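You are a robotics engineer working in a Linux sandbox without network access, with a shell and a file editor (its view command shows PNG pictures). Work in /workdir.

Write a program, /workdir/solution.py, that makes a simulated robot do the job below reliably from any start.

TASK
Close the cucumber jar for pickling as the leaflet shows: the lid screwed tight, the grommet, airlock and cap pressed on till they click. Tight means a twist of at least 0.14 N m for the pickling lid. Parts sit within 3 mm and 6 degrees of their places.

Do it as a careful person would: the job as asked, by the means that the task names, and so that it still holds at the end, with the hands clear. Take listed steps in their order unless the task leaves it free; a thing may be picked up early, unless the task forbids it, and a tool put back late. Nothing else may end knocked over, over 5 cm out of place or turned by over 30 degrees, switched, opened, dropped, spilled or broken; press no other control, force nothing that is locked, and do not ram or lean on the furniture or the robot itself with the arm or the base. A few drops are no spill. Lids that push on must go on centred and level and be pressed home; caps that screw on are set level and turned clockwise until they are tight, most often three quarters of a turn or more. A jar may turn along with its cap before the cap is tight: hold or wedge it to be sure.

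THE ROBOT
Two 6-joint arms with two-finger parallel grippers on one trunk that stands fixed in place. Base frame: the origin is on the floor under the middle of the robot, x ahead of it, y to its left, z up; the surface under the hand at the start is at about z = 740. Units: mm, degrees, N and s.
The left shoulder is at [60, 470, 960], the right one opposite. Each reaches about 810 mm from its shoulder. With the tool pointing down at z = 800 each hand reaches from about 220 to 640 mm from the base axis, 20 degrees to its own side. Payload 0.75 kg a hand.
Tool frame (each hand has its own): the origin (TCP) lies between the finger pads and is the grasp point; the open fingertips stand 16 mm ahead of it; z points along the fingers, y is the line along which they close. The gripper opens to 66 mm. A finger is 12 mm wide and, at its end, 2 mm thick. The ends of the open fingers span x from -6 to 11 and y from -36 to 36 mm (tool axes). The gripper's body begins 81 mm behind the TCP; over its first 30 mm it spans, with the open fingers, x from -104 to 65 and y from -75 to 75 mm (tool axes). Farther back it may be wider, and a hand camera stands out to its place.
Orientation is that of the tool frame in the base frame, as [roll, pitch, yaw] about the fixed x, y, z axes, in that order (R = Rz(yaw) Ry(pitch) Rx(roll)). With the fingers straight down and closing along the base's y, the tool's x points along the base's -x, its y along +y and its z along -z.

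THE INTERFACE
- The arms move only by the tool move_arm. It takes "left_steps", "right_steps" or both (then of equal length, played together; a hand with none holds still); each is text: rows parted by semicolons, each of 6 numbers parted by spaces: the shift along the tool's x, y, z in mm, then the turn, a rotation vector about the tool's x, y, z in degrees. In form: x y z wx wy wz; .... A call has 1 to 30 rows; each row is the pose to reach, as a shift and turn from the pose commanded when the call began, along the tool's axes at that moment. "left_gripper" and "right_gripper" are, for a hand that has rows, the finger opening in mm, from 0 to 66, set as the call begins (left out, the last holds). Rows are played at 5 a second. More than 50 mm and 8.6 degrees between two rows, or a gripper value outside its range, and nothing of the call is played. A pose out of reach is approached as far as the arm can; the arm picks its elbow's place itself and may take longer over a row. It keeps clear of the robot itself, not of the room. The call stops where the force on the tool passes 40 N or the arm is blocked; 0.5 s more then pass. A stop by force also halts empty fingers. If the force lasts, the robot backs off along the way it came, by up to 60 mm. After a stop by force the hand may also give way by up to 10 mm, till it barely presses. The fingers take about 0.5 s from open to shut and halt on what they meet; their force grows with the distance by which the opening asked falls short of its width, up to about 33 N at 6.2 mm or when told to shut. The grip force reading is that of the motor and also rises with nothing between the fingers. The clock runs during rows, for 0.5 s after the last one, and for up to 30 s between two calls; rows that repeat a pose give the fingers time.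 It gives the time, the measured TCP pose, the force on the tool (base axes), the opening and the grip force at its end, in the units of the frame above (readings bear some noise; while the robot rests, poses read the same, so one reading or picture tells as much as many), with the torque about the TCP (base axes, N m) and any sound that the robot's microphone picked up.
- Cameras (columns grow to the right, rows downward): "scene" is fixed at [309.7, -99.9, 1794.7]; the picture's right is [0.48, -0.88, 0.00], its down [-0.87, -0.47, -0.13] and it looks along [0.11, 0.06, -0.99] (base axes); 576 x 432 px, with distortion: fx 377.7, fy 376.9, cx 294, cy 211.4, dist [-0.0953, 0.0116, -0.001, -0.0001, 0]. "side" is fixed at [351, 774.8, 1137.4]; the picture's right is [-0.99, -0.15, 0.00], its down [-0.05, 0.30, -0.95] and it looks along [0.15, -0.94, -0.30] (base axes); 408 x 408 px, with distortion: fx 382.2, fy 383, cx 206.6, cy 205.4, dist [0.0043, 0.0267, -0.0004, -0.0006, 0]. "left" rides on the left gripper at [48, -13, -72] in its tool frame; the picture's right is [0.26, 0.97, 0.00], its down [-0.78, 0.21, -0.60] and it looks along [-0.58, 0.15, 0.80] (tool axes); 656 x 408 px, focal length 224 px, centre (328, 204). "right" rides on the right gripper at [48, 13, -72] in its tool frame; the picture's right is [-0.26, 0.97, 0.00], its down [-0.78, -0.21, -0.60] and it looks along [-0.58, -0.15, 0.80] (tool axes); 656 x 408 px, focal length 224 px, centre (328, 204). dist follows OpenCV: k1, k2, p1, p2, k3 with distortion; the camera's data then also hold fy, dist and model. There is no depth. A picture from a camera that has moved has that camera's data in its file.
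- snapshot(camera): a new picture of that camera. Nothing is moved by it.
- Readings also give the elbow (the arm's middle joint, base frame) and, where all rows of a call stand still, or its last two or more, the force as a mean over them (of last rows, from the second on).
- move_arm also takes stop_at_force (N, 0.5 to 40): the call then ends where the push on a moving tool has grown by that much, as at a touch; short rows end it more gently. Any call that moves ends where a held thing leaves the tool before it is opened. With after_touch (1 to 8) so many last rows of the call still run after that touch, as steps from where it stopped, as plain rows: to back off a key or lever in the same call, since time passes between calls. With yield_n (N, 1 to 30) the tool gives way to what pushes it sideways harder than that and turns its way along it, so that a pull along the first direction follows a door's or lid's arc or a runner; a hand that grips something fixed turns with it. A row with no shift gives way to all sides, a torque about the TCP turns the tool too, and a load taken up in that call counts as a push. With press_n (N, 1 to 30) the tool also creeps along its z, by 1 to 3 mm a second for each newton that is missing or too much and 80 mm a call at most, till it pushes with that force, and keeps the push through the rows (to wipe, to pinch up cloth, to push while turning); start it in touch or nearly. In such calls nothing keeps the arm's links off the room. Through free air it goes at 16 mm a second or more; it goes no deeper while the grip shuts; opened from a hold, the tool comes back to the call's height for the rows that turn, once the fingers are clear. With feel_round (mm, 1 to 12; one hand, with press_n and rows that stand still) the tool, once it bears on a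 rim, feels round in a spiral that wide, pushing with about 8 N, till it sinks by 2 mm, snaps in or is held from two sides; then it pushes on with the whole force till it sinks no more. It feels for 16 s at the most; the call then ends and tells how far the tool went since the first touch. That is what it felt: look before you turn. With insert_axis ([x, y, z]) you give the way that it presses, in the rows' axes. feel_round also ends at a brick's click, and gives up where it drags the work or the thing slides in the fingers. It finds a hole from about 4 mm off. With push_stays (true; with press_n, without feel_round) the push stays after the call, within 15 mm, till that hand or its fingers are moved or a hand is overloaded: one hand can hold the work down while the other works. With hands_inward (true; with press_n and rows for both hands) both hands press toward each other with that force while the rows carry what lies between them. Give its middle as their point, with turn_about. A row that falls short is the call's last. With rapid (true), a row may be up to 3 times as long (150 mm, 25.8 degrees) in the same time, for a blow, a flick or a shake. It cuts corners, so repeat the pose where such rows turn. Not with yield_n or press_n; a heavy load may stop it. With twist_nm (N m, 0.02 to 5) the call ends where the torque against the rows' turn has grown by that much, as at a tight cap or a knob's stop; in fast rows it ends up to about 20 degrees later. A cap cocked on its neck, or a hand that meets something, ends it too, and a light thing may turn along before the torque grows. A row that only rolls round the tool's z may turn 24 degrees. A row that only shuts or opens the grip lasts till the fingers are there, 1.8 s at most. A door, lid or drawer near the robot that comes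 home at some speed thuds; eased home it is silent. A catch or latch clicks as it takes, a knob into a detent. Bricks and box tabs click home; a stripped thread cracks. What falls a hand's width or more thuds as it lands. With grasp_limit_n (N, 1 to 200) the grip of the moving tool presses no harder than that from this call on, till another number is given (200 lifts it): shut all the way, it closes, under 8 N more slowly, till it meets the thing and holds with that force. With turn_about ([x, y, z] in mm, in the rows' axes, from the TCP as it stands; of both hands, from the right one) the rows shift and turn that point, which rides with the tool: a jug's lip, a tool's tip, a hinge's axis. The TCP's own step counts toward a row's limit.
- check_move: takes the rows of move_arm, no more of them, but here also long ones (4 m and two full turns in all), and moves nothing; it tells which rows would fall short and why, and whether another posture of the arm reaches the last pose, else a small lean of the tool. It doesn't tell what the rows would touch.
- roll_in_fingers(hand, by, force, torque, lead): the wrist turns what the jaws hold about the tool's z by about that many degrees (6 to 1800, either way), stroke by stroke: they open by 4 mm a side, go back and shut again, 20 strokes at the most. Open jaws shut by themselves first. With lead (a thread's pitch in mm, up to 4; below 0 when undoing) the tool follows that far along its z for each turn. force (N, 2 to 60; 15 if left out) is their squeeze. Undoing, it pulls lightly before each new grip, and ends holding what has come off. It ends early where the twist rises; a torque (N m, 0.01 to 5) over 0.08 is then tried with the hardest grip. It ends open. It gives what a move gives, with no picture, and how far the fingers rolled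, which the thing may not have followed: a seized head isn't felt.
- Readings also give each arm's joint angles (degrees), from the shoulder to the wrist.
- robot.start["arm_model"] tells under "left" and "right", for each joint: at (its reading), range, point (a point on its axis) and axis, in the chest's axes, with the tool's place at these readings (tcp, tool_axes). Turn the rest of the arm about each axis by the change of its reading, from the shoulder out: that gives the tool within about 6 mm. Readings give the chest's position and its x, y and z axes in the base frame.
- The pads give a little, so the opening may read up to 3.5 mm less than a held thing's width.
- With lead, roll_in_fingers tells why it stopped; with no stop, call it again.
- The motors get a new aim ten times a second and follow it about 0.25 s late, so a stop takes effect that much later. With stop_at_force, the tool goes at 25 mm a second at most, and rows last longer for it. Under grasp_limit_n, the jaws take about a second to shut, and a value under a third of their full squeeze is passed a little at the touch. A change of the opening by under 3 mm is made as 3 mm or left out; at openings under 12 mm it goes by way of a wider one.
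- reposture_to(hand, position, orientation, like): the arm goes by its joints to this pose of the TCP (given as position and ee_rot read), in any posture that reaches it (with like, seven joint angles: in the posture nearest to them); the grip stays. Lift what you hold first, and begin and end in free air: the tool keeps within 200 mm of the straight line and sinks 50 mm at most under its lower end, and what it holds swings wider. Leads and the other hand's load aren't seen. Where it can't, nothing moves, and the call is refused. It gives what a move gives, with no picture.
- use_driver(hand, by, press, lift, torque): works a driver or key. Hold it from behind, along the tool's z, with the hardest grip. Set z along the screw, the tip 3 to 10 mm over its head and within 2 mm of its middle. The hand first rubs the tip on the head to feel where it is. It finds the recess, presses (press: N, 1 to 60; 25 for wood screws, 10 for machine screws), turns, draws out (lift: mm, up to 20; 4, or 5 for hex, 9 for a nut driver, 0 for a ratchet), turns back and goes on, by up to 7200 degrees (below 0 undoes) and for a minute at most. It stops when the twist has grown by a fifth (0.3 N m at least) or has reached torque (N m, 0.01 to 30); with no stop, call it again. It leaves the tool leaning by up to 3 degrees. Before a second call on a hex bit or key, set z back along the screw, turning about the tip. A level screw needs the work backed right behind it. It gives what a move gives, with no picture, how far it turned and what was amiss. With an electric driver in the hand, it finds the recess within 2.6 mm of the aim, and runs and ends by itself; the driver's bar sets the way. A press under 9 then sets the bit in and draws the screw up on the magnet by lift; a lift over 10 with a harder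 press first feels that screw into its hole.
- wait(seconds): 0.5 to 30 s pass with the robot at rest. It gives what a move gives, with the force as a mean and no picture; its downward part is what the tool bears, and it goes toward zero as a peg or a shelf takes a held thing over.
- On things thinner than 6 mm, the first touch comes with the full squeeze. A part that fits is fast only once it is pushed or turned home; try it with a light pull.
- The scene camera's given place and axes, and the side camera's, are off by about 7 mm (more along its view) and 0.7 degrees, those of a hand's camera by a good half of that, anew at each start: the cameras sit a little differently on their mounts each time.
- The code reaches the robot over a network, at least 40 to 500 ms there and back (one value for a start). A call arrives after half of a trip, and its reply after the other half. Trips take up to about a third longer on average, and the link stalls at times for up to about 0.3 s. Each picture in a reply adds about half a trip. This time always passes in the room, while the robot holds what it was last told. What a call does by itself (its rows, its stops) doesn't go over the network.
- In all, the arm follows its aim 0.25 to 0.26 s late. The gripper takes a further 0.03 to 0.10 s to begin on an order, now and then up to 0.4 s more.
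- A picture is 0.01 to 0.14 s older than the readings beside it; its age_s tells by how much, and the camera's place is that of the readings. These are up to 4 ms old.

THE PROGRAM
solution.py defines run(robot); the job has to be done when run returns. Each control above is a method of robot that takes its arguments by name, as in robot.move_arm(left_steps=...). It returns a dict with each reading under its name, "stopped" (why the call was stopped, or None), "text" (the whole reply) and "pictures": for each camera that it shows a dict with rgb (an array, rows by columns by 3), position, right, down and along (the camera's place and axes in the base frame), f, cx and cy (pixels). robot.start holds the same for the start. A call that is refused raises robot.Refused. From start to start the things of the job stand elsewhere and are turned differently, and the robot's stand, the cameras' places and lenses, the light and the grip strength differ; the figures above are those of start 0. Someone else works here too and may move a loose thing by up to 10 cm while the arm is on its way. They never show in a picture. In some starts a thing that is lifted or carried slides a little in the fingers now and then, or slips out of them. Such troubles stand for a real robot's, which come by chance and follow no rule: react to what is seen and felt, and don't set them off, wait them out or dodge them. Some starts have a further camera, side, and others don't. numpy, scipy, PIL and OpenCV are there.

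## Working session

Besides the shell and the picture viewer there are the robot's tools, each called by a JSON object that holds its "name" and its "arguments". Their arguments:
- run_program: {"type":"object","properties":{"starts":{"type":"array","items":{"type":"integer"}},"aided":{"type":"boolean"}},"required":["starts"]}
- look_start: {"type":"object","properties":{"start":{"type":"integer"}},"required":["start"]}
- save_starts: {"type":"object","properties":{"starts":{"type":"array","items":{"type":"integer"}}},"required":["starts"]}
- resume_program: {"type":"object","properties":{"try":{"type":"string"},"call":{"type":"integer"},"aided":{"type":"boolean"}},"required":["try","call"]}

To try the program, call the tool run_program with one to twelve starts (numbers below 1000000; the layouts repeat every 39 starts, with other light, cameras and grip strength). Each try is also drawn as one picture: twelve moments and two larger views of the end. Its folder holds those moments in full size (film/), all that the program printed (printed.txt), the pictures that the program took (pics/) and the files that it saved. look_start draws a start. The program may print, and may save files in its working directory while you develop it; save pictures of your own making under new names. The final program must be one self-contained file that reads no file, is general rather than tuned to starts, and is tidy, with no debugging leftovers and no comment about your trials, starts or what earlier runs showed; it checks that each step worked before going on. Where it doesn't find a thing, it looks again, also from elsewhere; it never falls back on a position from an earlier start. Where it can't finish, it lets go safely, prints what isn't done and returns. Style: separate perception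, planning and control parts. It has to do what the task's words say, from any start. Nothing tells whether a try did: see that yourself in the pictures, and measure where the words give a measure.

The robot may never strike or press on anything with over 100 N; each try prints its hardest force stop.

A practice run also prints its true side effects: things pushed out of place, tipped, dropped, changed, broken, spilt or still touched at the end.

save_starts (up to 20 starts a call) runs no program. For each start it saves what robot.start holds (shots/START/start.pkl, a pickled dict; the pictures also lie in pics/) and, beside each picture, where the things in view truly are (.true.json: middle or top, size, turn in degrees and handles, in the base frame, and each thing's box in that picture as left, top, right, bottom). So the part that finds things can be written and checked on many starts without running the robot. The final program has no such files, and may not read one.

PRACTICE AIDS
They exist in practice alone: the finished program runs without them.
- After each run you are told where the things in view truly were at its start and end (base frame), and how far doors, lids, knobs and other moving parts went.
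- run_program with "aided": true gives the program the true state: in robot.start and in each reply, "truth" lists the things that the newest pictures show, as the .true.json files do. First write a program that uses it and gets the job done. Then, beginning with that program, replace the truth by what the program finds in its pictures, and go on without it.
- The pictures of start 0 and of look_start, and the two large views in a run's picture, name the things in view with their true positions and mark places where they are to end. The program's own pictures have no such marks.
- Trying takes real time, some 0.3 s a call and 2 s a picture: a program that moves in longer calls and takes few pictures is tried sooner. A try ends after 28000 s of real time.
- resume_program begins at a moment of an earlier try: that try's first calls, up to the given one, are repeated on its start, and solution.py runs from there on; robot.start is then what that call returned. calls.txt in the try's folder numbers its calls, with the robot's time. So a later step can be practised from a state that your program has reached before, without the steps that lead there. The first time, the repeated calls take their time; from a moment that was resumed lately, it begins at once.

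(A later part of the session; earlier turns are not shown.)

```bash
cd /workdir && cat dev/src/30_planning.py
```

```text
# =============================================================================================
# Planning: grasps, clearances and routes
# =============================================================================================

@dataclass(frozen=True)
class Grip:
    """Where a part is taken: the radius and middle height of that zone, and how hard."""
    radius: float
    height: float
    floor: float = 0.0         # the fingertips stay above this height of the part
    force: float = 0.0
    margin: float = 0.0        # gap between each open finger and the part

    @property
    def opening(self):
        return 2 * (self.radius + self.margin)


# The usual grip of each part comes first; further ones are for tight places.
GRIPS = {PRESS: [Grip(6.7, 28, 17, 25, 6)],
         WEIGHT: [Grip(14.7, 26, 16, 30, 4)],
         LID: [Grip(20.5, 28, 20, 60, 7)],
         GROMMET: [Grip(12.9, 13.5, 9.8, 2.5, 6)],
         AIRLOCK: [Grip(16.5, 70, 50, 30, 8), Grip(16.5, 70, 50, 30, 3.5),
                   Grip(16.5, 82, 62, 30, 3.5), Grip(16.5, 52, 36, 30, 3.5)],
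         FLOAT: [Grip(11.5, 35, 30, 10, 4)],
         CAP: [Grip(20.0, 8, 3, 10, 6)]}
# Where the fingertips bear on the parts that are pressed home.
TOUCHES = {GROMMET: Grip(7.5, GROMMET.height), AIRLOCK: Grip(14.5, AIRLOCK.height),
           CAP: Grip(3.0, CAP.height)}
FINGERTIP_X, FINGERTIP_Z = 2.5, 18.0
WIDE_OPEN = 66.0
HOVER = 55.0
CLEARANCE = 6.0
RELAY_COST = 4.0
TILTS = np.r_[np.arange(0.0, 49, 6), np.arange(54.0, 127, 9), np.arange(132.0, 181, 6)]
TILTS = np.r_[-TILTS[-2:0:-1], TILTS]
# Looks, by their angle from the vertical.
STEEP, HIGH, ASLANT, OBLIQUE = (0, 3), (0, 35), (25, 35), (40, 55)
HEADING_STEP = 5.0
HEADINGS = np.arange(0.0, 360, HEADING_STEP)

# Balls (x, y, z, radius) that cover a finger, y outward from its pad, and the rest of the hand.
FINGER_BALLS = np.array([[0, 1.5, 16, 2], [6, 1.5, 16, 2], [-3, 3.5, 4, 4], [8, 3.5, 4, 4],
                         [-6, 6.5, -9, 6.5], [8, 6.5, -9, 6.5], [-8, 12, -25, 11],
                         [10, 12, -25, 11], [0, 18, -45, 22], [0, 22, -68, 24]])
HAND_BALLS = np.array([[0, -53, -99, 29], [0, -18, -100, 27], [0, 18, -100, 27],
                       [0, 53, -99, 29], [0, 0, -130, 36], [0, 0, -158, 46], [0, 0, -197, 38],
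                       [54, 0, -82, 28], [40, 0, -115, 25], [-48, 0, -128, 30],
                       [-76, 0, -130, 34], [-88, -12, -121, 25], [-88, 12, -121, 25]])
# Balls round the forearm's two links: how far behind the wrist, how far to the side, radius.
FORELINK_BALLS = np.array([[25, 0, 33], [52, 0, 32], [85, 0, 32], [60, 20, 29], [80, 20, 29],
                           [98, 20, 29]])
HINDLINK_BALLS = np.array([[120, 0, 33], [150, -12, 29], [150, 12, 29], [180, -18, 29],
                           [180, 18, 29], [215, -26, 29], [215, 26, 29]])
STAND_FRONT, STAND_TOP, ARM_BASE_RADIUS, ARM_BASE_TOP = 178.0, 838.0, 75.0, 1010.0
LEAFLET_HEIGHT, LEAFLET_DEPTH, LEAFLET_LEAN = 268.0, 200.0, np.radians(28.0)
FIELD_MARGIN = 80


@cache
def nearness_field(shape):
    """FIELD_MARGIN less the distance from the part, over radius and height in half mm."""
    size = 2 * int(shape.height + 2 * FIELD_MARGIN), 2 * int(shape.radius + FIELD_MARGIN)
    outside = np.ones(size, np.uint8)
    corners = 2 * (np.array(shape.profile) + [0, FIELD_MARGIN])
    cv2.fillPoly(outside, [np.round(corners).astype(np.int32)], 0)
    return np.maximum(FIELD_MARGIN - cv2.distanceTransform(outside, cv2.DIST_L2, 5) / 2, 0)


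def distance_to(thing, points):
    offset = points - thing.foot
    height = offset @ thing.axis
    radius = np.sqrt(np.maximum(np.sum(offset**2, axis=-1) - height**2, 0))
    cells = 2 * np.stack([radius, height + FIELD_MARGIN], axis=-1)
    return FIELD_MARGIN - sample(nearness_field(thing.shape), cells)


def distance_to_leaflet(leaflet, points):
    axes = np.column_stack([leaflet.away, np.cross(UP, leaflet.away), UP])
    depth, across, height = np.moveaxis((points - leaflet.foot) @ axes, -1, 0)
    return np.maximum.reduce([height * np.sin(LEAFLET_LEAN) - depth * np.cos(LEAFLET_LEAN),
                              height - LEAFLET_HEIGHT, np.abs(across) - leaflet.half_width,
                              depth - LEAFLET_DEPTH])


def distance_to_fixtures(points):
    """The distance from the robot's own stand, from the table's far corners and from its back."""
    x, y, z = np.moveaxis(points, -1, 0)
    return np.minimum.reduce([
        np.hypot(np.maximum(x - STAND_FRONT, 0), np.maximum(z - STAND_TOP, 0)),
        np.maximum(np.hypot(x - 60, np.abs(y) - 470) - ARM_BASE_RADIUS, z - ARM_BASE_TOP),
        np.maximum.reduce([740 - x, 380 - np.abs(y), z - 960]), 860 - x])


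def tilted_axis(tilt):
    """A part's axis in the tool frame when the fingers lean by tilt against it."""
    return -about(1, tilt)[:, 2]


def held_pose(shape, grip, tilt):
    """The part in the tool frame when it is gripped with this tilt."""
    axis = tilted_axis(tilt)
    room = grip.height - grip.floor - 5 * abs(axis[0])
    depth = np.clip(room / -axis[2], 2.5, 10) if abs(tilt) < 50 else min(grip.radius, 9)
    height = grip.height
    if abs(tilt) > 130:
        depth, height = 4.0, min(height, shape.height - 7.5)
    return Thing(shape, np.array([FINGERTIP_X, 0, FINGERTIP_Z - depth]) - height * axis, axis)


def pressed_pose(shape, tilt):
    """The part in the tool frame when the fingertips touch its top with this tilt."""
    axis = tilted_axis(tilt)
    tips = FINGER_EDGES[1:3] * [1, 0, 1]
    shares = np.exp(-tips @ axis)
    return Thing(shape, shares @ tips / shares.sum() - shape.height * axis, axis)


@dataclass(frozen=True)
class Stance:
    """A way to have a part at the fingers: arm, grip, the part in the tool frame, heading."""
    side: str
    grip: Grip
    held: Thing
    heading: float = 0.0
    cost: float = np.inf

    @property
    def pinch(self):
        """The point of the tool that lies on the part's axis, between the fingers."""
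        return self.held.at(self.grip.height)

    def tool(self, thing):
        axes = thing.frame @ about(2, self.heading) @ frame_along(self.held.axis).T
        return thing.foot - axes @ self.held.foot, axes

    def charged(self, cost):
        return replace(self, cost=self.cost + cost)


def costs_of(stances):
    return np.array([stance.cost for stance in stances])


def awkwardness(q):
    """A cost of postures that grows near the limits, the stretched arm and the straight wrist."""
    spare = np.minimum.reduce([np.min(q - JOINT_MIN, axis=-1), np.min(JOINT_MAX - q, axis=-1),
                               q[..., 2] - 17, q[..., 4] - 7])
    cost = ((q[..., 3] / 70)**2 + (q[..., 5] / 110)**2 + (np.maximum(50 - q[..., 2], 0) / 20)**2
            + (np.maximum(35 - q[..., 4], 0) / 18)**2 + 3 * np.maximum(7 - spare, 0))
    return np.where(spare > 0.5, cost, np.inf)


def tightness(gap):
    """A cost of narrow gaps."""
    cost = 4 / np.maximum(gap - 4, 1) + 5 * np.maximum(CLEARANCE - gap, 0)
    return np.where(gap > 0.5, cost, np.inf)


class Planner:
    """Finds stances, ways to bring a part to the jar, routes and places to look from."""

    def __init__(self, world):
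        self.world, self.rig = world, world.rig
        self.shunned = []          # arms and their joint angles at which a step has failed

    def clearance(self, side, q, opening, load=None, close=(), things=None):
        """The least gap between arm, hand or load and the room at each set of joint angles.

        The fingers may come nearer to the table and to the shapes in close than to the rest.
        """
        elbow, wrist, tcp, axes = self.rig.chain(side, q)
        fingers = both_fingers(FINGER_BALLS[:, :3], opening).reshape(-1, 3)
        carried = load.hull(10).reshape(-1, 3) if load else np.zeros((0, 3))
        local = np.vstack([fingers, HAND_BALLS[:, :3], carried])
        back = unit(elbow - wrist)
        points = [tcp[:, None] + local @ np.swapaxes(axes, 1, 2)]
        for balls, pointer in ((FORELINK_BALLS, SIDES[side] * axes[..., 2]), (HINDLINK_BALLS, UP)):
            ways = np.stack([back, unit(np.cross(pointer, back))], axis=1)
            points.append(wrist[:, None] + balls[:, :2] @ ways)
        points = np.concatenate(points, axis=1)
        radii = np.r_[FINGER_BALLS[:, 3], FINGER_BALLS[:, 3], HAND_BALLS[:, 3],
                      np.zeros(len(carried)), FORELINK_BALLS[:, 2], HINDLINK_BALLS[:, 2]]
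        grace = 5.5 * (np.arange(len(radii)) < len(fingers))
        gaps = [points[..., 2] - TABLE_Z + grace, distance_to_fixtures(points)]
        if self.world.leaflet:
            gaps.append(distance_to_leaflet(self.world.leaflet, points))
        for thing in self.world.others() if things is None else things:
            gaps.append(distance_to(thing, points) + grace * (thing.shape in close))
        return np.min(np.minimum.reduce(gaps) - radii, axis=1)

    def joints(self, stance, thing, rise=0.0):
        tcp, axes = stance.tool(thing)
        return self.rig.joints(stance.side, tcp + np.multiply.outer(rise, UP), axes)

    def heading_costs(self, stance, thing, rise):
        """For each heading, the cost of coming straight down on the thing from rise above it."""
        stance = replace(stance, heading=HEADINGS)
        levels = [self.joints(stance, thing, share * rise) for share in (0, 0.25, 0.6, 1)]
        costs = np.max([awkwardness(q) for q in levels], axis=0)
        costs[np.any(np.abs(levels[0] - levels[-1]) > 40, axis=1)] = np.inf
        usable = np.isfinite(costs)
        if usable.any():
            things = self.world.others(thing.shape) + [thing]
            close = [thing.shape] + (self.world.stack if thing.foot[2] > TABLE_Z + 100 else [])
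            gaps = self.clearance(stance.side, np.vstack([q[usable] for q in levels]),
                                  stance.grip.opening, None, close, things)
            costs[usable] += tightness(gaps.reshape(len(levels), -1).min(axis=0))
            for side, q in self.shunned:
                apart = np.abs(levels[0][usable] - q).max(axis=1)
                costs[usable] += 2.5 * (side == stance.side) * np.exp(-(apart / 20)**2)
        return costs

    def headed(self, stance, thing, rise=HOVER):
        """The stance with its best heading on the thing; its cost is infinite if it has none."""
        costs = self.heading_costs(stance, thing, rise)
        return replace(stance, heading=HEADINGS[np.argmin(costs)], cost=costs.min())

    def stances(self, thing, rise=HOVER, unusual=False):
        """The best stance on the thing for each arm, tilt and grip, with or without unusual ones."""
        lean, grips = angle_between(thing.axis, UP), GRIPS[thing.shape]
        stances = []
        for side, grip, tilt in product(SIDES, grips if unusual else grips[:1], TILTS):
            stance = Stance(side, grip, held_pose(thing.shape, grip, tilt))
            slant = abs(abs(tilt) - lean)
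            if slant <= (95 if unusual or thing.shape is AIRLOCK else 50):
                stance = self.headed(stance, thing, rise)
            stances.append(stance.charged((slant / 30)**2 + (grip is not grips[0])))
        return stances

    def pressing(self, thing, side):
        """The stance to press on a part's top with the fingertips, of this arm if it suits."""
        stances = [self.headed(Stance(arm, TOUCHES[thing.shape], pressed_pose(thing.shape, tilt)),
                               thing, 40).charged((tilt / 12)**2 + 3 * (arm != side))
                   for arm, tilt in product(SIDES, TILTS[np.abs(TILTS) < 50])]
        if not np.isfinite(costs_of(stances).min()):
            raise Trouble(f"neither arm can press on the {thing.shape.name}")
        return stances[np.argmin(costs_of(stances))]

    def stroke(self, lid, side):
        """The stance to begin a clockwise stroke on the lid with, and the angle that it allows."""
        grip, options = GRIPS[LID][0], []
        for arm, tilt in product(SIDES, TILTS[np.abs(TILTS) < 50]):
            stance = Stance(arm, grip, held_pose(LID, grip, tilt), HEADINGS)
            costs, q = self.heading_costs(stance, lid, 25), self.joints(stance, lid)
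            smooth = np.abs(q - np.roll(q, 1, axis=0)).max(axis=1) < 2.5 * HEADING_STEP
            smooth &= np.roll(costs, 1) < 9
            for start in np.flatnonzero(costs < 9):
                steps = np.argmin(np.r_[smooth[start - np.arange(int(160 / HEADING_STEP))], False])
                span = steps * HEADING_STEP
                if span >= 30:
                    mean = costs[start - np.arange(steps + 1)].mean()
                    cost = 300 / span + (tilt / 20)**2 + 0.5 * mean + (arm != side)
                    options.append((replace(stance, heading=HEADINGS[start], cost=cost), span))
        if not options:
            raise Trouble("neither arm can turn the lid")
        return min(options, key=lambda option: option[0].cost)

    def free_spots(self, shape, count):
        """Places on the table, spread out and clear of everything, to set a part down at."""
        grid = np.array(list(product(np.arange(330.0, 580, 20), np.arange(-300.0, 301, 20))))
        room = np.min([np.linalg.norm(grid - thing.middle[:2], axis=1)
                       - (70 if thing.shape in (JAR, AIRLOCK) else thing.shape.radius + 10)
                       for thing in self.world.others(shape)], axis=0)
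        leaflet = self.world.leaflet
        if leaflet:
            room = np.minimum(room, (leaflet.foot[:2] - grid) @ leaflet.away[:2] - 10)
        room -= max(shape.radius, shape.height / 2)
        merit = np.minimum(room, 40) - 0.15 * np.linalg.norm(grid - [330, 0], axis=1)
        merit[room < 8] = -np.inf
        spots = []
        while len(spots) < count and np.isfinite(merit.max()):
            spots.append(grid[np.argmax(merit)])
            merit[np.linalg.norm(grid - spots[-1], axis=1) < 55] = -np.inf
        return spots

    def rests(self, shape, lying=False):
        """Poses in which a part can be left on the table to be taken again in another way."""
        leans = {shape.leans[0]} | {90} & set(shape.leans if lying else ())
        spots = self.free_spots(shape, 4 if 90 in leans else 8)
        return [rest for spot in spots for rest in table_poses(shape, sorted(leans), spot, 6)]

    def cheapest_way(self, thing, goal, rise, unusual):
        """The cost of bringing a part to its goal, the first stance, and where that leg ends."""
        picks = self.stances(thing, HOVER, unusual)
        finish = costs_of(self.stances(goal, rise, unusual))
        direct = costs_of(picks) + finish
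        if direct.min() < RELAY_COST + 2 * finish.min():
            return direct.min(), picks[np.argmin(direct)], goal
        rests = self.rests(thing.shape, lying=thing.axis[2] < 0.5)
        table = np.array([finish] + [costs_of(self.stances(rest, HOVER, unusual)) for rest in rests])
        onward = np.r_[0.0, np.full(len(rests), np.inf)]
        for _ in range(2):
            best = np.min(table + onward[:, None], axis=0)
            onward[1:] = RELAY_COST + np.min(table[1:] + best, axis=1)
        total = costs_of(picks) + table + onward[:, None]
        rest, pick = np.unravel_index(np.argmin(total), total.shape)
        return total.min(), picks[pick], ([goal] + rests)[rest]

    def first_leg(self, thing, goal, rise):
        """The stance to take a part with and where to bring it: the goal, or a rest on the way."""
        cost, stance, end = self.cheapest_way(thing, goal, rise, unusual=False)
        if cost > 25:
            cost, stance, end = self.cheapest_way(thing, goal, rise, unusual=True)
        if not np.isfinite(cost):
            raise Trouble(f"no grasp brings the {thing.shape.name} to the jar")
        return stance, end

    def route(self, side, start, end, opening, load=None):
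        """Joint angles to pass through on a clear way from start to end."""
        def raised(q):
            vias = [q + [0, -lift, fold, 0, (lift - fold) * np.cos(np.radians(q[3])), 0]
                    for lift in (9, 20, 34) for fold in (0, lift, 2 * lift)]
            for via in vias:
                via[4] = np.clip(via[4], 15, 118)
            return [q] + [via for via in vias if np.isfinite(awkwardness(via))]

        if not np.isfinite(end).all():
            raise Trouble("a pose is out of reach")
        ends = self.clearance(side, np.array([start, end]), opening, load)
        paths = [np.array([start, a, b, end]) for a, b in product(raised(start), raised(end))]
        paths.sort(key=lambda path: np.abs(np.diff(path, axis=0)).max(axis=1).sum())
        best, best_spare = None, -12.0
        for path in paths:
            q = np.vstack([np.linspace(a, b, int(np.abs(b - a).max() / 2) + 2)
                           for a, b in zip(path, path[1:])])
            tcp = self.rig.tool(side, q)[0]
            wanted = [gap - 2 + 0.15 * np.linalg.norm(tcp - tcp[i], axis=1)
                      for gap, i in zip(ends, (0, -1))]
            gaps = self.clearance(side, q, opening, load)
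            spare = np.min(gaps - np.minimum(np.minimum(*wanted), 24))
            if spare >= 0:
                return list(path[1:])
            if spare > best_spare and gaps.min() > min(ends.min() - 1, 3):
                best, best_spare = list(path[1:]), spare
        if best is None:
            raise Trouble("there is no clear way for the arm")
        return best

    def over(self, side, point, load):
        """The cost and the joint angles of having a hand at a point in free air, looking down."""
        heading, tilt = np.array(list(product(HEADINGS, np.arange(-12.0, 61, 12)))).T
        q = self.rig.joints(side, point, hand_axes(heading, tilt))
        costs = awkwardness(q) + (tilt / 30)**2
        usable = np.isfinite(costs)
        if usable.any():
            costs[usable] += tightness(self.clearance(side, q[usable], WIDE_OPEN, load) - 8)
        return costs.min(), q[np.argmin(costs)]

    def outlook(self, view, q, target, opening, load=None, slants=HIGH):
        """Joint angles near q from which a hand's camera sees the target within these slants.

        The view is any of that camera; it tells the lens and what the fingers and load hide.
        """
        side, view = view.camera, copy(view)
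        view.q, view.opening = q, opening
        tcp, axes = self.rig.tool(side, q)
        free = self.rig.aim(view).free_of([load.carried(tcp, axes)] if load else [])
        free = cv2.erode(free, np.ones((9, 9)), borderValue=0)
        shape = target.shape
        marks = target.points(shape.radius, shape.height * np.array([[0.75], [1]]),
                              np.arange(0, 6.2, 0.4)).reshape(-1, 3)
        across = np.arange(-150.0, 151, 20 if slants == STEEP else 25)
        places = tcp + np.array(list(product(across, across, (0.0, 30.0, 70.0))))
        options, costs = [], []
        for swing, nod in product((0, -25, 25), (0, 13, 26, -13)):
            turned = about(2, swing) @ axes @ about(1, nod)
            seen = sample(free, view.project(tcp + (marks - places[:, None]) @ turned @ axes.T))
            rays = places + turned @ self.rig.mount(side)[0] - target.at(shape.height)
            slant = angle_between(rays, UP)
            options.append(self.rig.joints(side, places, turned))
            costs.append(np.linalg.norm(places - tcp, axis=1) / 250 + abs(swing) / 120
                         + abs(nod) / 80 + 3 * np.maximum(0.85 - seen.mean(axis=1), 0)
                         + np.abs(slant - np.clip(slant, *slants)) / 30)
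        options, costs = np.vstack(options), np.concatenate(costs)
        costs += 0.05 * awkwardness(options) + (np.abs(options - q).max(axis=1) > 50)
        best = [i for i in np.argsort(costs)[:600] if np.isfinite(costs[i])]
        gaps = self.clearance(side, np.vstack([q, options[best]]), opening, load)
        clear = options[best][gaps[1:] > min(gaps[0] - 1, 18)]
        return clear[0] if len(clear) else q
```

```bash
cd /workdir && cat dev/src/45_skills.py
```

```text
# Poses of the left hand for looking round: TCP, heading, tilt and sideways lean.
SURVEY = (((260, 200, 1060), 0, -5, 0), ((430, 190, 1050), 25, -12, -14),
          ((440, 300, 1040), 10, -6, 14), ((380, 400, 1050), 85, 12, 10),
          ((290, 300, 1070), 55, -15, -14))
PARKED = ((300, 540, 1110), 10, 0, 0)


def posture(side, tcp, heading, tilt, lean, lift=0.0):
    s = SIDES[side]
    axes = hand_axes(s * heading, tilt) @ about(0, s * lean)
    return arm_joints(side, np.array(tcp) * [1.0, -s, 1.0] + lift * UP, axes)


class Skills:
    """Looking, carrying and feeling, with one arm at a time while the other one is parked."""

    def __init__(self, robot):
        self.body, self.world = Body(robot), World()
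        self.planner, self.rig = Planner(self.world), self.world.rig
        self.views = {}            # the newest view of each camera
        self.working = None        # the arm that is not parked
        self.hold = None           # the stance in which a part is held

    # ---- Moving

    @property
    def arm(self):
        return self.body.arms[self.working]

    def load_of(self, side):
        """The part in a hand, in its tool frame."""
        return self.hold.held if self.hold and self.hold.side == side else None

    @property
    def load(self):
        return self.load_of(self.working)

    def tool(self):
        return self.rig.tool(self.working, self.arm.q)

    def feel(self):
        """Checks after a move that the load is still held and that the arm has met nothing."""
        if self.hold and self.body.arms[self.hold.side].opening < 2 * self.hold.grip.radius - 8:
            side = self.hold.side
            lost = self.hold.held.carried(*self.rig.tool(side, self.body.arms[side].q))
            self.hold = None
            if not self.world.over_jar(lost):
                self.world.put(table_poses(lost.shape, lost.shape.leans, lost.middle)[0])
            raise Trouble(f"the {lost.shape.name} has slipped out of the fingers")
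        if self.body.leaning:
            raise Trouble("the arm has touched something")

    def go(self, side, q, opening=None):
        """Moves an arm on a clear way to these joint angles; an empty hand takes this opening."""
        if side != self.working:
            self.park()
        self.working = side
        opening = None if self.load else opening
        width = max(opening or 0, self.arm.opening)
        self.body.travel({side: self.planner.route(side, self.arm.q, q, width, self.load)}, opening)
        self.feel()

    def park(self):
        if self.working:
            self.go(self.working, posture(self.working, *PARKED))
        self.working = None

    def slide(self, stance, thing, end):
        """Moves the tool straight up or down to a height over its stance on a thing."""
        start = self.offset(stance, thing, stance.pinch)[2]
        rises = np.linspace(start, end, int(abs(end - start) / 20) + 2)[1:]
        self.body.travel({stance.side: self.planner.joints(stance, thing, rises)})
        self.feel()

    def back_off(self):
        """Takes the working hand up and away from whatever it is at, empty fingers opened."""
        self.body.relax(self.working)
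        if not self.load and self.arm.squeeze > 1.5:
            self.body.grip(self.working, min(self.arm.opening + 12, WIDE_OPEN))
        tcp, axes = self.tool()
        for way in (UP, -axes[:, 2]):
            path = self.rig.joints(self.working, tcp + np.outer([20, 40, 60], way), axes)
            if np.isfinite(awkwardness(path)).all() and np.abs(path - self.arm.q).max() < 40:
                self.body.travel({self.working: path})
                return

    def offset(self, stance, thing, point):
        """How far a point of the tool is from where the stance on the thing has it."""
        return -self.body.miss(stance.side, self.planner.joints(stance, thing), point)

    def step(self, stance, thing, point, height, **options):
        """One short move of a point of the tool toward a height over its place."""
        self.body.nudge(stance.side, self.planner.joints(stance, thing, height), point, **options)
        self.feel()
        return self.offset(stance, thing, point)

    def centre(self, stance, thing, point, height):
        for _ in range(8):
            if level_length(self.offset(stance, thing, point)) < 0.7:
                return
            self.step(stance, thing, point, height)

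    def feel_down(self, stance, thing, point, lowest, gate=-np.inf):
        """Lowers a point of the tool toward its place; tells whether it came to bear on something.

        The gate is the height of a narrow opening: there it is centred anew and goes in gently.
        """
        offset, free, patience = self.offset(stance, thing, point), self.arm.force[2], 6
        for _ in range(40):
            height = offset[2]
            if height < lowest:
                break
            gap = height - gate
            if -1 < gap < 6 and level_length(offset) > 1 and patience:
                stride, patience = min(0.4, gap - 2), patience - 1
            else:
                stride = np.clip((min(gap, height) if gap > -4 else height) - 4.5, 3.5, 12)
            offset = self.step(stance, thing, point, max(height - stride, lowest - 1.5))
            stuck = height - offset[2] < 0.5 * stride
            if self.body.slipping or self.arm.force[2] > max(free, 1) + (2.5 if stuck else 6):
                return True
            if not stuck or stride < 1:
                free = max(free, self.arm.force[2])
        return False

    # ---- Looking

    def view(self, camera):
        self.views[camera] = self.rig.aim(self.body.picture(camera))
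        return self.views[camera]

    def survey(self):
        """Looks round with both hands, calibrates the arms and finds what is on the table."""
        views = []
        for lift in (0.0, 50.0):
            for pose in SURVEY + (PARKED,):
                self.body.travel({side: [posture(side, *pose, lift)] for side in SIDES})
                views += map(self.body.picture, ["scene"] if pose is PARKED else SIDES)
            if self.world.calibrate(views):
                break
        else:
            raise Trouble("too few parts are in sight to calibrate the cameras")
        self.views = {view.camera: view for view in views}
        for shape in (JAR, BLOCK) + PARTS:
            if shape not in self.world.things:
                if thing := self.world.search(table_poses(shape, shape.leans[:1]), views):
                    self.world.put(thing)
        self.world.leaflet = find_leaflet(self.views["scene"], self.world.others())

    def sweep(self, poses, views):
        """Yields where a part in one of these poses seems to be, from more and more places."""
        if views and (thing := self.world.search(poses, views)):
            yield thing
        sides = [side for side in SIDES if not self.load_of(side)]
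        for side, pose in product(sorted(sides, key=lambda side: side != self.working), SURVEY):
            options = np.array([posture(side, *pose, lift) for lift in (0.0, 40.0, 80.0)])
            options = options[np.isfinite(awkwardness(options))]
            options = options[self.planner.clearance(side, options, WIDE_OPEN) > 25]
            if len(options):
                self.go(side, options[0], WIDE_OPEN)
                views = views + [self.view(side)]
                if len(views) > 1 and (thing := self.world.search(poses, views)):
                    yield thing
        self.park()
        if thing := self.world.search(poses, [self.view("scene")] + views):
            yield thing

    def look(self, thing, side=None, q=None, opening=None, slants=HIGH):
        """A view of a thing from a hand near these joint angles, or near where it is."""
        side, q = side or self.working, self.arm.q if q is None else q
        load = self.load_of(side)
        width = self.body.arms[side].opening if load or not opening else opening
        q = self.planner.outlook(self.views[side], q, thing, width, load, slants)
        self.go(side, q, opening)
        return self.view(side)

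    def look_down(self, thing):
        """A view of a thing from straight above, from an empty hand if one gets there."""
        top = max(other.hull()[..., 2].max() for other in [thing, *self.world.others()]
                  if level_length(other.middle - thing.middle) < 60)
        options = []
        for side in SIDES:
            load = self.load_of(side)
            height = top + 70 + (load.shape.height / 2 if load else 0)
            cost, q = self.planner.over(side, thing.middle * LEVEL + height * UP, load)
            options.append((cost + 3 * (side != self.working) + 15 * bool(load), side, q))
        cost, side, q = min(options, key=lambda option: option[0])
        if not np.isfinite(cost):
            raise Trouble(f"neither hand gets over the {thing.shape.name}")
        return self.look(thing, side, q, WIDE_OPEN, STEEP)

    def measure(self, shape, view):
        """Finds a part on the table anew in a close view, which also refines the calibration."""
        world, known = self.world, self.world.things[shape]
        fits = world.fit_either_way([view], known, spread_of(4, 1, 0, 4 * known.lying), 0.15)
        if not (fits and (fit := fits[0]).good):
            return False
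        if np.linalg.norm(fit.thing.foot - known.foot) > 3:
            world.put(fit.thing)
        world.sight(view, list(world.marks), 1.5)
        world.adjust([view])
        known = world.things[shape] if shape in world.marks else fit.thing
        fit = world.fit(view, known, spread_of(2, 0.5, 0, 2 * known.lying))
        if fit and fit.good:
            world.things[shape] = fit.thing
        return True

    def track(self, view, doubt=3.0, shape=None):
        """Finds the jar anew in a view, by its anchor or this part.

        Tells whether that was seen, or gives None where too much of it is hidden to tell.
        """
        known = self.world.things[shape or self.world.anchor]
        fit = self.world.fit(view, known, spread_of(doubt, 0.7), self.load)
        if not (fit and fit.good):
            return False if fit and fit.visible > 0.4 else None
        hazy = known.shape is JAR and self.load
        if not hazy or level_length(fit.thing.foot - known.foot) > 4:
            self.world.move_stack(fit.thing)
        return True

    def find_jar(self):
        """Looks at the jar from above, after searching the table for it if it has been moved."""
        world = self.world
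        if JAR in world.things and self.track(self.look_down(world.things[world.anchor]), 4):
            return
        shape = LID if LID in world.stack else JAR
        height = world.things[LID].foot[2] if shape is LID else TABLE_Z
        for thing in self.sweep([Thing(shape, height * UP)], []):
            world.move_stack(thing)
            if self.track(self.look_down(world.things[world.anchor]), 5):
                return
        raise Trouble("the jar is nowhere to be seen")

    def find(self, shape):
        """Finds a part on the table however it lies, looking first where it last was."""
        world = self.world
        views = [self.look_down(world.things[shape])] if shape in world.things else []
        for thing in self.sweep(table_poses(shape, shape.leans), views):
            world.put(thing)
            close = [self.look_down(thing), self.look(thing, slants=OBLIQUE)]
            if thing := world.identify(thing, close):
                world.put(thing)
                return
        world.remove(shape)
        raise Trouble(f"the {shape.name} is nowhere to be seen")

    def watch_load(self, view, closely=False):
        """Looks at the part in hand and takes note if it has slid between the fingers.

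        Only a close watch heeds small shifts, and a part that the grip has put out of shape.
        """
        tcp, axes = self.tool()
        expected = self.load.carried(tcp, axes)
        squashed = max(2 * self.hold.grip.radius - self.arm.opening - 1, 0)
        if expected.shape is GROMMET and not closely:
            return

        def fitted(doubt):
            pinch = tcp + axes @ self.hold.pinch
            return fit_outline(view, expected, spread_in_grip(expected, pinch, axes[:, 1], doubt))

        still = fitted(0.4)
        moved = still if still.support > 0.88 else max(fitted(2.0), fitted(6.0), key=Fit.merit)
        slid = (np.linalg.norm(moved.thing.foot - expected.foot) > 2 + squashed
                or angle_between(moved.thing.axis, expected.axis) > 3 + squashed)
        if slid and moved.good and moved.support > max(0.72, still.support + 0.1):
            self.hold = replace(self.hold, held=moved.thing.seen_from(tcp, axes))
        elif closely and still.support > 0.7:
            self.hold = replace(self.hold, held=still.thing.seen_from(tcp, axes))

    # ---- Handling

    def close_on(self, stance, thing):
        grip = stance.grip
        for _ in range(5):
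            offset = self.step(stance, thing, stance.pinch, 0.0, height_weight=1.5)
            if np.linalg.norm(offset) < 1.5 or self.arm.force[2] > 10:
                break
        if np.linalg.norm(offset) > 5:
            raise Trouble(f"the fingers do not get round the {thing.shape.name}")
        self.body.grip(stance.side, 0, 4 if grip.force > 8 else 9, grasp_limit_n=grip.force)
        if not -7 < self.arm.opening - 2 * grip.radius < 2.5:
            raise Trouble(f"the fingers did not close on the {thing.shape.name}")

    def grasp(self, stance, thing):
        """Shuts the fingers on a part, which then counts as held and centred between them."""
        self.close_on(stance, thing)
        held, height = thing.seen_from(*self.tool()), stance.grip.height
        axis = unit(held.axis * [1, 0, 1])
        held = Thing(thing.shape, held.at(height) * [1, 0, 1] - height * axis, axis)
        self.hold = replace(stance, held=held)
        self.world.remove(thing.shape)

    def pick(self, stance):
        """Takes a part from where it lies and lifts it."""
        shape, side, world = stance.held.shape, stance.side, self.world
        known = world.things[shape]
        view = self.look(known, side, self.planner.joints(stance, known, HOVER), stance.grip.opening)
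        seen, thing = self.measure(shape, view), world.things[shape]
        if (not seen or level_length(thing.middle - known.middle) > 20
                or angle_between(thing.axis, known.axis) > 20):
            raise Trouble(f"the {shape.name} is not where it was")
        hover = self.planner.joints(stance, thing, HOVER)
        if not np.abs(hover - self.arm.q).max() < 2:
            self.go(side, hover)
        self.slide(stance, thing, 7)
        fit = world.fit(self.view(side), thing, spread_of(1.5, 0.7, 0, 1.5 * thing.lying))
        if not (fit and fit.good):
            raise Trouble(f"the {shape.name} is not between the fingers")
        self.grasp(stance, fit.thing)
        self.slide(stance, fit.thing, HOVER)
        self.watch_load(self.view(side))

    def let_go(self, stance, thing, rise):
        """Opens the fingers from a part that rests in this pose, and takes the hand up."""
        self.hold = None
        self.body.grip(stance.side, stance.grip.opening)
        if self.arm.opening < stance.grip.opening - 4:
            self.body.grip(stance.side, stance.grip.opening, 4)
        if self.arm.opening < stance.grip.opening - 4:     # wedged in an opening
            self.body.grip(stance.side, max(self.arm.opening - 4, 0))
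        self.world.put(thing)
        self.slide(stance, thing, rise)

    def set_down(self, rest):
        stance = self.planner.headed(self.hold, rest)
        if not np.isfinite(stance.cost):
            raise Trouble(f"the {rest.shape.name} cannot be set down there")
        self.go(stance.side, self.planner.joints(stance, rest, HOVER))
        self.slide(stance, rest, 6)
        self.feel_down(stance, rest, stance.pinch, -5.0)
        self.body.relax(stance.side)
        self.let_go(stance, rest.moved(self.offset(stance, rest, stance.pinch) * LEVEL), HOVER)

    def put_aside(self):
        """Sets the part in hand down wherever that is easiest."""
        rests = self.planner.rests(self.hold.held.shape, lying=True)
        self.set_down(min(rests, key=lambda rest: self.planner.headed(self.hold, rest).cost
                          + 50 * rest.lying))
```

```bash
cd /workdir && cat dev/src/50_job.py
```

```text
# =============================================================================================
# The job
# =============================================================================================

@dataclass(frozen=True)
class Seat:
    """Heights of a part's underside over the table: as it enters, lies loose and is fastened."""
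    entry: float
    rest: float
    home: float
    clicks: int = 0            # how many fits have snapped in once this part is in place
    cocked: float = 5.0        # the greatest lean at which it can still be fastened
    drop: float = 0.0          # how far it falls after it is let go

    @property
    def gate(self):
        return self.entry - self.rest - self.drop

    @property
    def rise(self):
        return self.gate + 22

    def holds(self, thing, fastened):
        """Whether a part's height and lean are right, before or after it is fastened."""
        lean = angle_between(thing.axis, UP)
        highest = self.home + 5 if fastened else self.rest + 4 + lean / 10
        return (self.home - 4 < thing.foot[2] - TABLE_Z < highest
                and lean < (5 if fastened else self.cocked))


SEATS = {PRESS: Seat(165, 122, 122), WEIGHT: Seat(165, 125.5, 125.5), LID: Seat(165, 159, 151.5),
         GROMMET: Seat(186.5, 180.5, 179, 1, 38), AIRLOCK: Seat(196, 177, 176, 2),
         FLOAT: Seat(268, 210, 210, 2, 10, 38), CAP: Seat(268, 261, 260, 3)}
# Shifts of the aim for each try at an opening that a part has missed.
AIMS = np.array([[0, 0, 0], [0, 0, 0], [1.5, 0, 0], [-1.5, 0, 0], [0, 1.5, 0], [0, -1.5, 0]])
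PUSHES = (9, 12, 15, 18, 21, 24, 27, 30, 33, 36, 40)
THREAD_PITCH = 6.0
TIGHT = 0.14
SNUG = 0.16                    # a twist as read, beyond what a lid that runs free shows
ATTEMPTS = 6


def tight(twists):
    """Whether the last twists read leave TIGHT or more when the joints' friction is taken off."""
    return twists[-1] > TIGHT + 0.18 or min(twists[-2:]) > TIGHT + 0.1


class Job(Skills):
    """The leaflet's steps, each one checked and, if need be, done again."""

    def goal(self, shape):
        """The pose in which a part is to be let go."""
        things = self.world.things
        centre = things[LID if LID in self.world.stack else JAR].foot
        if shape is WEIGHT:
            stray = (things[PRESS].foot - centre) * LEVEL
            centre = centre + unit(stray) * max(level_length(stray) - 1, 0)
        return Thing(shape, centre * LEVEL + (TABLE_Z + SEATS[shape].rest + SEATS[shape].drop) * UP)

    def on_table(self, shape):
        return shape in self.world.things and self.world.things[shape].foot[2] < TABLE_Z + 100

    def fetch(self, shape):
        """Gets a part into a hand that can put it in its place, by way of the table if need be."""
        rise = SEATS[shape].rise
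        if self.hold and self.planner.headed(self.hold, self.goal(shape), rise).cost > 30:
            self.put_aside()
        for _ in range(5):
            if self.hold:
                return
            if shape not in self.world.things:
                self.find(shape)
            goal = self.goal(shape)
            stance, rest = self.planner.first_leg(self.world.things[shape], goal, rise)
            self.pick(stance)
            if rest is not goal:
                self.set_down(rest)
        raise Trouble(f"the {shape.name} does not get to the jar")

    def aimed(self, shape):
        """The stance for the part in hand at its goal."""
        stance = self.planner.headed(self.hold, self.goal(shape), SEATS[shape].rise)
        if not np.isfinite(stance.cost):
            raise Trouble(f"the {shape.name} is held in a way that does not reach the jar")
        return stance

    def approach(self, shape):
        """Carries the part in hand to a little over its opening, looking at the jar on the way."""
        rise, stance = SEATS[shape].rise, self.aimed(shape)
        over = self.planner.joints(stance, self.goal(shape), rise)
        view = self.look(self.world.things[self.world.anchor], stance.side, over)
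        self.watch_load(view)
        if not self.track(view):
            self.find_jar()
        stance = self.aimed(shape)
        self.go(stance.side, self.planner.joints(stance, self.goal(shape), rise))
        return stance

    def lower(self, stance, goal):
        """Lowers the part in hand toward its goal; tells whether it got there."""
        shape, foot = goal.shape, stance.held.foot
        lowest = {GROMMET: 2.0, FLOAT: 1.5}.get(shape, -5.0)
        bears = self.feel_down(stance, goal, foot, lowest, SEATS[shape].gate)
        if bears:
            self.body.relax(stance.side)
        if shape is GROMMET:
            return True        # once it is let go, it finds the hole by itself
        self.watch_load(self.view(stance.side))
        height = self.offset(replace(stance, held=self.load), goal, self.load.foot)[2]
        if height < -3.5 and not bears:
            raise Trouble(f"nothing bears the {shape.name} where the jar was")
        return height < (SEATS[shape].gate - 7 if shape is FLOAT else 3.5)

    def insert(self, shape):
        """Puts the part in hand in its place and lets it go."""
        seat, stance = SEATS[shape], self.approach(shape)
        for aim in AIMS:
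            self.slide(stance, self.goal(shape), seat.gate + 6)
            view = self.view(stance.side)
            self.watch_load(view, closely=shape in (GROMMET, AIRLOCK))
            seen = [self.track(view, 1.5, each) for each in (AIRLOCK, LID)
                    if each in self.world.stack]
            if False in seen and not any(seen):
                raise Trouble(f"the jar does not show under the {shape.name}")
            stance, goal = replace(stance, held=self.load), self.goal(shape).moved(aim)
            if self.lower(stance, goal):
                break
        else:
            raise Trouble(f"the {shape.name} does not go in")
        if shape is AIRLOCK:
            self.shove(shape, stance.held.foot, [push for push in PUSHES if push <= 30])
        self.leave(stance, goal)

    def leave(self, stance, goal):
        """Lets go of a part at its goal; one that has play there is centred first."""
        seat, foot = SEATS[goal.shape], stance.held.foot
        if goal.shape in (PRESS, WEIGHT, FLOAT):
            self.centre(stance, goal, foot, self.offset(stance, goal, foot)[2] + 1)
        thing = goal.moved(self.offset(stance, goal, foot) * LEVEL)
        self.world.stack.append(goal.shape)
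        self.let_go(stance, thing, seat.rise + 10)
        self.world.put(thing.moved(-seat.drop * UP))

    def stray(self, shape):
        """Looks at a part in the jar from above; tells how far it is off the jar's middle."""
        world = self.world
        view = self.look(world.things[JAR], opening=WIDE_OPEN, slants=STEEP)
        for each in (shape, JAR):
            fit = world.fit(view, world.things[each], spread_of(2, 0.7))
            if fit and fit.good:
                world.put(fit.thing)
            elif each is shape:
                raise Trouble(f"the {shape.name} does not show in the jar")
        return level_length(world.things[shape].foot - world.things[JAR].foot)

    def centre_in_jar(self, shape):
        """Takes the press or the weight again and shifts it until it is in the jar's middle."""
        for allowed in (1.4, 1.8, 2.2):
            if self.stray(shape) < allowed:
                return
            thing, seat = self.world.things[shape], SEATS[shape]
            stances = [stance.charged(3 * (stance.side != self.working))
                       for stance in self.planner.stances(thing, seat.rise)]
            stance = stances[np.argmin(costs_of(stances))]
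            self.go(stance.side, self.planner.joints(stance, thing, seat.rise), stance.grip.opening)
            self.slide(stance, thing, 7)
            self.grasp(stance, thing)
            self.world.stack.remove(shape)
            goal = Thing(shape, self.world.things[JAR].foot * LEVEL + thing.foot[2] * UP)
            self.leave(self.hold, goal)
        if self.stray(shape) > 3:
            raise Trouble(f"the {shape.name} stays off the jar's middle")

    def swing(self, stance, lid, creep, angles, push, **options):
        """Turns the lid clockwise through these angles while pushing on it.

        The hand creeps by so much for each degree. Tells the angle reached and if it stopped.
        """
        tcp, axes = replace(stance, heading=stance.heading - angles).tool(lid)
        path = self.rig.joints(stance.side, tcp + np.outer(angles, creep), axes)
        stopped = self.body.bear(stance.side, path, push, stance.pinch, **options)
        return rotvec_of(stance.tool(lid)[1] @ self.tool()[1].T)[2], stopped

    def stroke(self, stance, span, creep, twists):
        """Grips the lid and turns it: briskly while it runs free, then in short, firm steps.

        Tells the angle, and adds the twist after each of these steps to twists.
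        """
        lid, angle, snug = self.world.things[LID], 0.0, twists[-1] > SNUG
        self.slide(stance, lid, 5)
        self.close_on(stance, lid)
        if not snug:
            arc = max(span - 12, 25)
            angles = np.linspace(0, arc, int(arc / 7.5) + 2)[1:]
            angle, stopped = self.swing(stance, lid, creep, angles, 6, twist_nm=TIGHT)
            snug = stopped or self.arm.torque[2] > SNUG
        for _ in range(4):
            if snug and angle < span - 6 and not tight(twists):
                angle, _ = self.swing(stance, lid, creep, angle + np.linspace(3, 11, 4), 14)
                twists.append(self.arm.torque[2])
                snug = twists[-1] > SNUG
        self.body.relax(stance.side)
        self.body.grip(stance.side, stance.grip.opening)
        return angle

    def screw(self):
        """Screws the lid tight, stroke by stroke; the push on it keeps the jar from turning.

        Where the strokes drag the jar along, the next ones lean the other way.
        """
        world, twists, origin = self.world, [0.0], None
        stance, span = self.planner.stroke(world.things[LID], self.working)
        side, descent = stance.side, -THREAD_PITCH / 360 * UP
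        self.go(side, self.planner.joints(stance, world.things[LID], 22), stance.grip.opening)
        for _ in range(int(900 / span) + 3):
            if not any(self.track(self.view(side)) for _ in range(2)):
                raise Trouble("the lid is not where it was")
            origin = origin or world.things[LID]
            drift = (world.things[LID].foot - origin.foot) * LEVEL
            creep = descent - unit(drift) * np.clip(level_length(drift) - 1, 0, 4) / span
            angle = self.stroke(stance, span, creep, twists)
            lid = world.things[LID].moved(angle * descent)
            world.put(lid)
            turned = replace(stance, heading=stance.heading - angle)
            if tight(twists):
                self.slide(turned, lid, 25)
                if lid.foot[2] > TABLE_Z + SEATS[LID].home + 3.5:
                    raise Trouble("the lid jams before it is down")
                print(f"lid: tight, with a twist of {twists[-1]:.2f} N m read at the wrist")
                return
            headings = np.linspace(turned.heading, stance.heading, int(span / 10) + 1)
            back = self.planner.joints(replace(stance, heading=headings), lid, 20)
            self.body.travel({side: [self.planner.joints(turned, lid, 8), *back]})
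        raise Trouble("the lid does not get tight")

    def shove(self, shape, point, pushes):
        """Pushes straight down, harder each time, until the part is heard to snap in."""
        q = self.arm.q
        for push in pushes:
            if self.body.clicks >= SEATS[shape].clicks:
                break
            if self.body.bear(self.working, [q] * 3, push, point):
                break
        self.body.relax(self.working)

    def press_home(self, shape):
        """Presses on a part with the fingertips until it clicks."""
        stance = self.planner.pressing(self.world.things[shape], self.working)
        over = self.planner.joints(stance, self.world.things[shape], 25)
        if stance.side != self.working:
            self.track(self.look(self.world.things[LID], stance.side, over))
        thing = self.world.things[shape]
        self.go(stance.side, self.planner.joints(stance, thing, 25), stance.grip.opening)
        self.slide(stance, thing, 11)
        if not self.feel_down(stance, thing, stance.pinch, -7.0, 1.0):
            raise Trouble(f"the fingertips do not meet the {shape.name}")
        self.shove(shape, stance.pinch, PUSHES)
        self.slide(stance, thing, 35)
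        if self.body.clicks < SEATS[shape].clicks:
            raise Trouble(f"the {shape.name} did not click")

    def inspect(self, shape, fastened):
        """Looks whether a part sits on the jar's axis, at about its height and upright enough."""
        world, seat = self.world, SEATS[shape]
        view = self.look(world.things[shape], opening=50, slants=STEEP if shape is FLOAT else HIGH)
        if shape is not LID:
            self.track(view, 2)
        guess = Thing(shape, world.things[LID].foot * LEVEL + world.things[shape].foot[2] * UP)
        play = {LID: 3.0, FLOAT: 2.0}.get(shape, 0.7)
        fit = world.fit(view, guess, spread_of(play, 2, 0 if shape is FLOAT else 2))
        if shape is GROMMET and not (fastened or fit and fit.support > 0.8):
            fit = world.fit(view, guess.moved(2 * UP), spread_of(2, 2, 14))
        if not (fit and fit.good):
            raise Trouble(f"the {shape.name} does not show in its place")
        if not seat.holds(fit.thing, fastened):
            raise Trouble(f"the {shape.name} sits askew")
        if shape is LID:
            world.move_stack(Thing(LID, fit.thing.foot))
        else:
            world.put(guess)

    def fasten(self, shape):
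        """Does what the leaflet asks once a part is in its place, and checks the outcome."""
        if shape in (PRESS, WEIGHT):
            self.centre_in_jar(shape)
            return
        self.inspect(shape, fastened=False)
        if shape is LID:
            self.screw()
        elif self.body.clicks < SEATS[shape].clicks:
            self.press_home(AIRLOCK if shape is FLOAT else shape)
        else:
            return
        self.inspect(shape, fastened=True)

    def find_on_jar(self, shape):
        """Looks for a part in and on the jar, from above and aslant; tells whether it is there."""
        world, seat = self.world, SEATS[shape]
        guesses = [Thing(shape, self.goal(shape).foot * LEVEL + (TABLE_Z + height) * UP)
                   for height in sorted({seat.home, seat.rest, seat.entry})]
        world.put(guesses[-1])
        views = [self.look_down(guesses[0]), self.look(guesses[0], slants=ASLANT)]
        world.remove(shape)
        self.track(views[0])
        spreads = [spread_of(1.5, 2, 1.5), spread_of(6, 2, 7), spread_of(2, 2, seat.cocked / 2.5)]
        thing = agreed_pose(views, product(guesses, spreads))
        if thing:
            world.put(thing)
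            if seat.holds(thing, fastened=False):
                world.stack.append(shape)
        return bool(thing)

    def recover(self, shape):
        """Backs off after trouble and finds out where the jar and the part are now."""
        if self.working:
            self.back_off()
        with suppress(Trouble):
            self.feel()
        if not self.on_table(shape):
            self.find_jar()
        if self.hold:
            return
        if shape in self.world.stack:
            self.world.stack.remove(shape)
        if self.on_table(shape) or not self.find_on_jar(shape):
            self.find(shape)

    def place(self, shape):
        """One step of the leaflet, taken up again from how things are after any trouble."""
        self.planner.shunned = []
        for attempt in range(ATTEMPTS):
            try:
                if attempt:
                    self.recover(shape)
                if shape not in self.world.stack:
                    self.fetch(shape)
                    self.insert(shape)
                self.fasten(shape)
                return
            except Trouble as trouble:
                print(f"{shape.name}: {trouble}")
                if self.working:
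                    self.planner.shunned.append((self.working, self.arm.q))
        raise Trouble(f"the {shape.name} is not in place after {ATTEMPTS} attempts")

    def take_stock(self):
        """Finds the jar and the parts, looking again for any that the first look has missed."""
        self.survey()
        with suppress(Trouble):
            self.find_jar()
        if JAR not in self.world.things:
            raise Trouble("there is no jar in sight")
        for shape in PARTS:
            with suppress(Trouble):
                if shape not in self.world.things:
                    self.find(shape)

    def withdraw(self):
        """Sets down whatever is held and takes the hands clear."""
        for action in (self.back_off, self.put_aside, self.park):
            with suppress(Trouble):
                if self.working and (self.hold or action != self.put_aside):
                    action()


def run(robot):
    job, undone = Job(robot), list(PARTS)
    try:
        job.take_stock()
        while undone:
            job.place(undone[0])
            print(f"{undone.pop(0).name}: in place")
    except (Trouble, robot.Refused) as trouble:
        print(f"Stopped: {trouble}. Not done: {', '.join(shape.name for shape in undone)}.")
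    job.withdraw()
```

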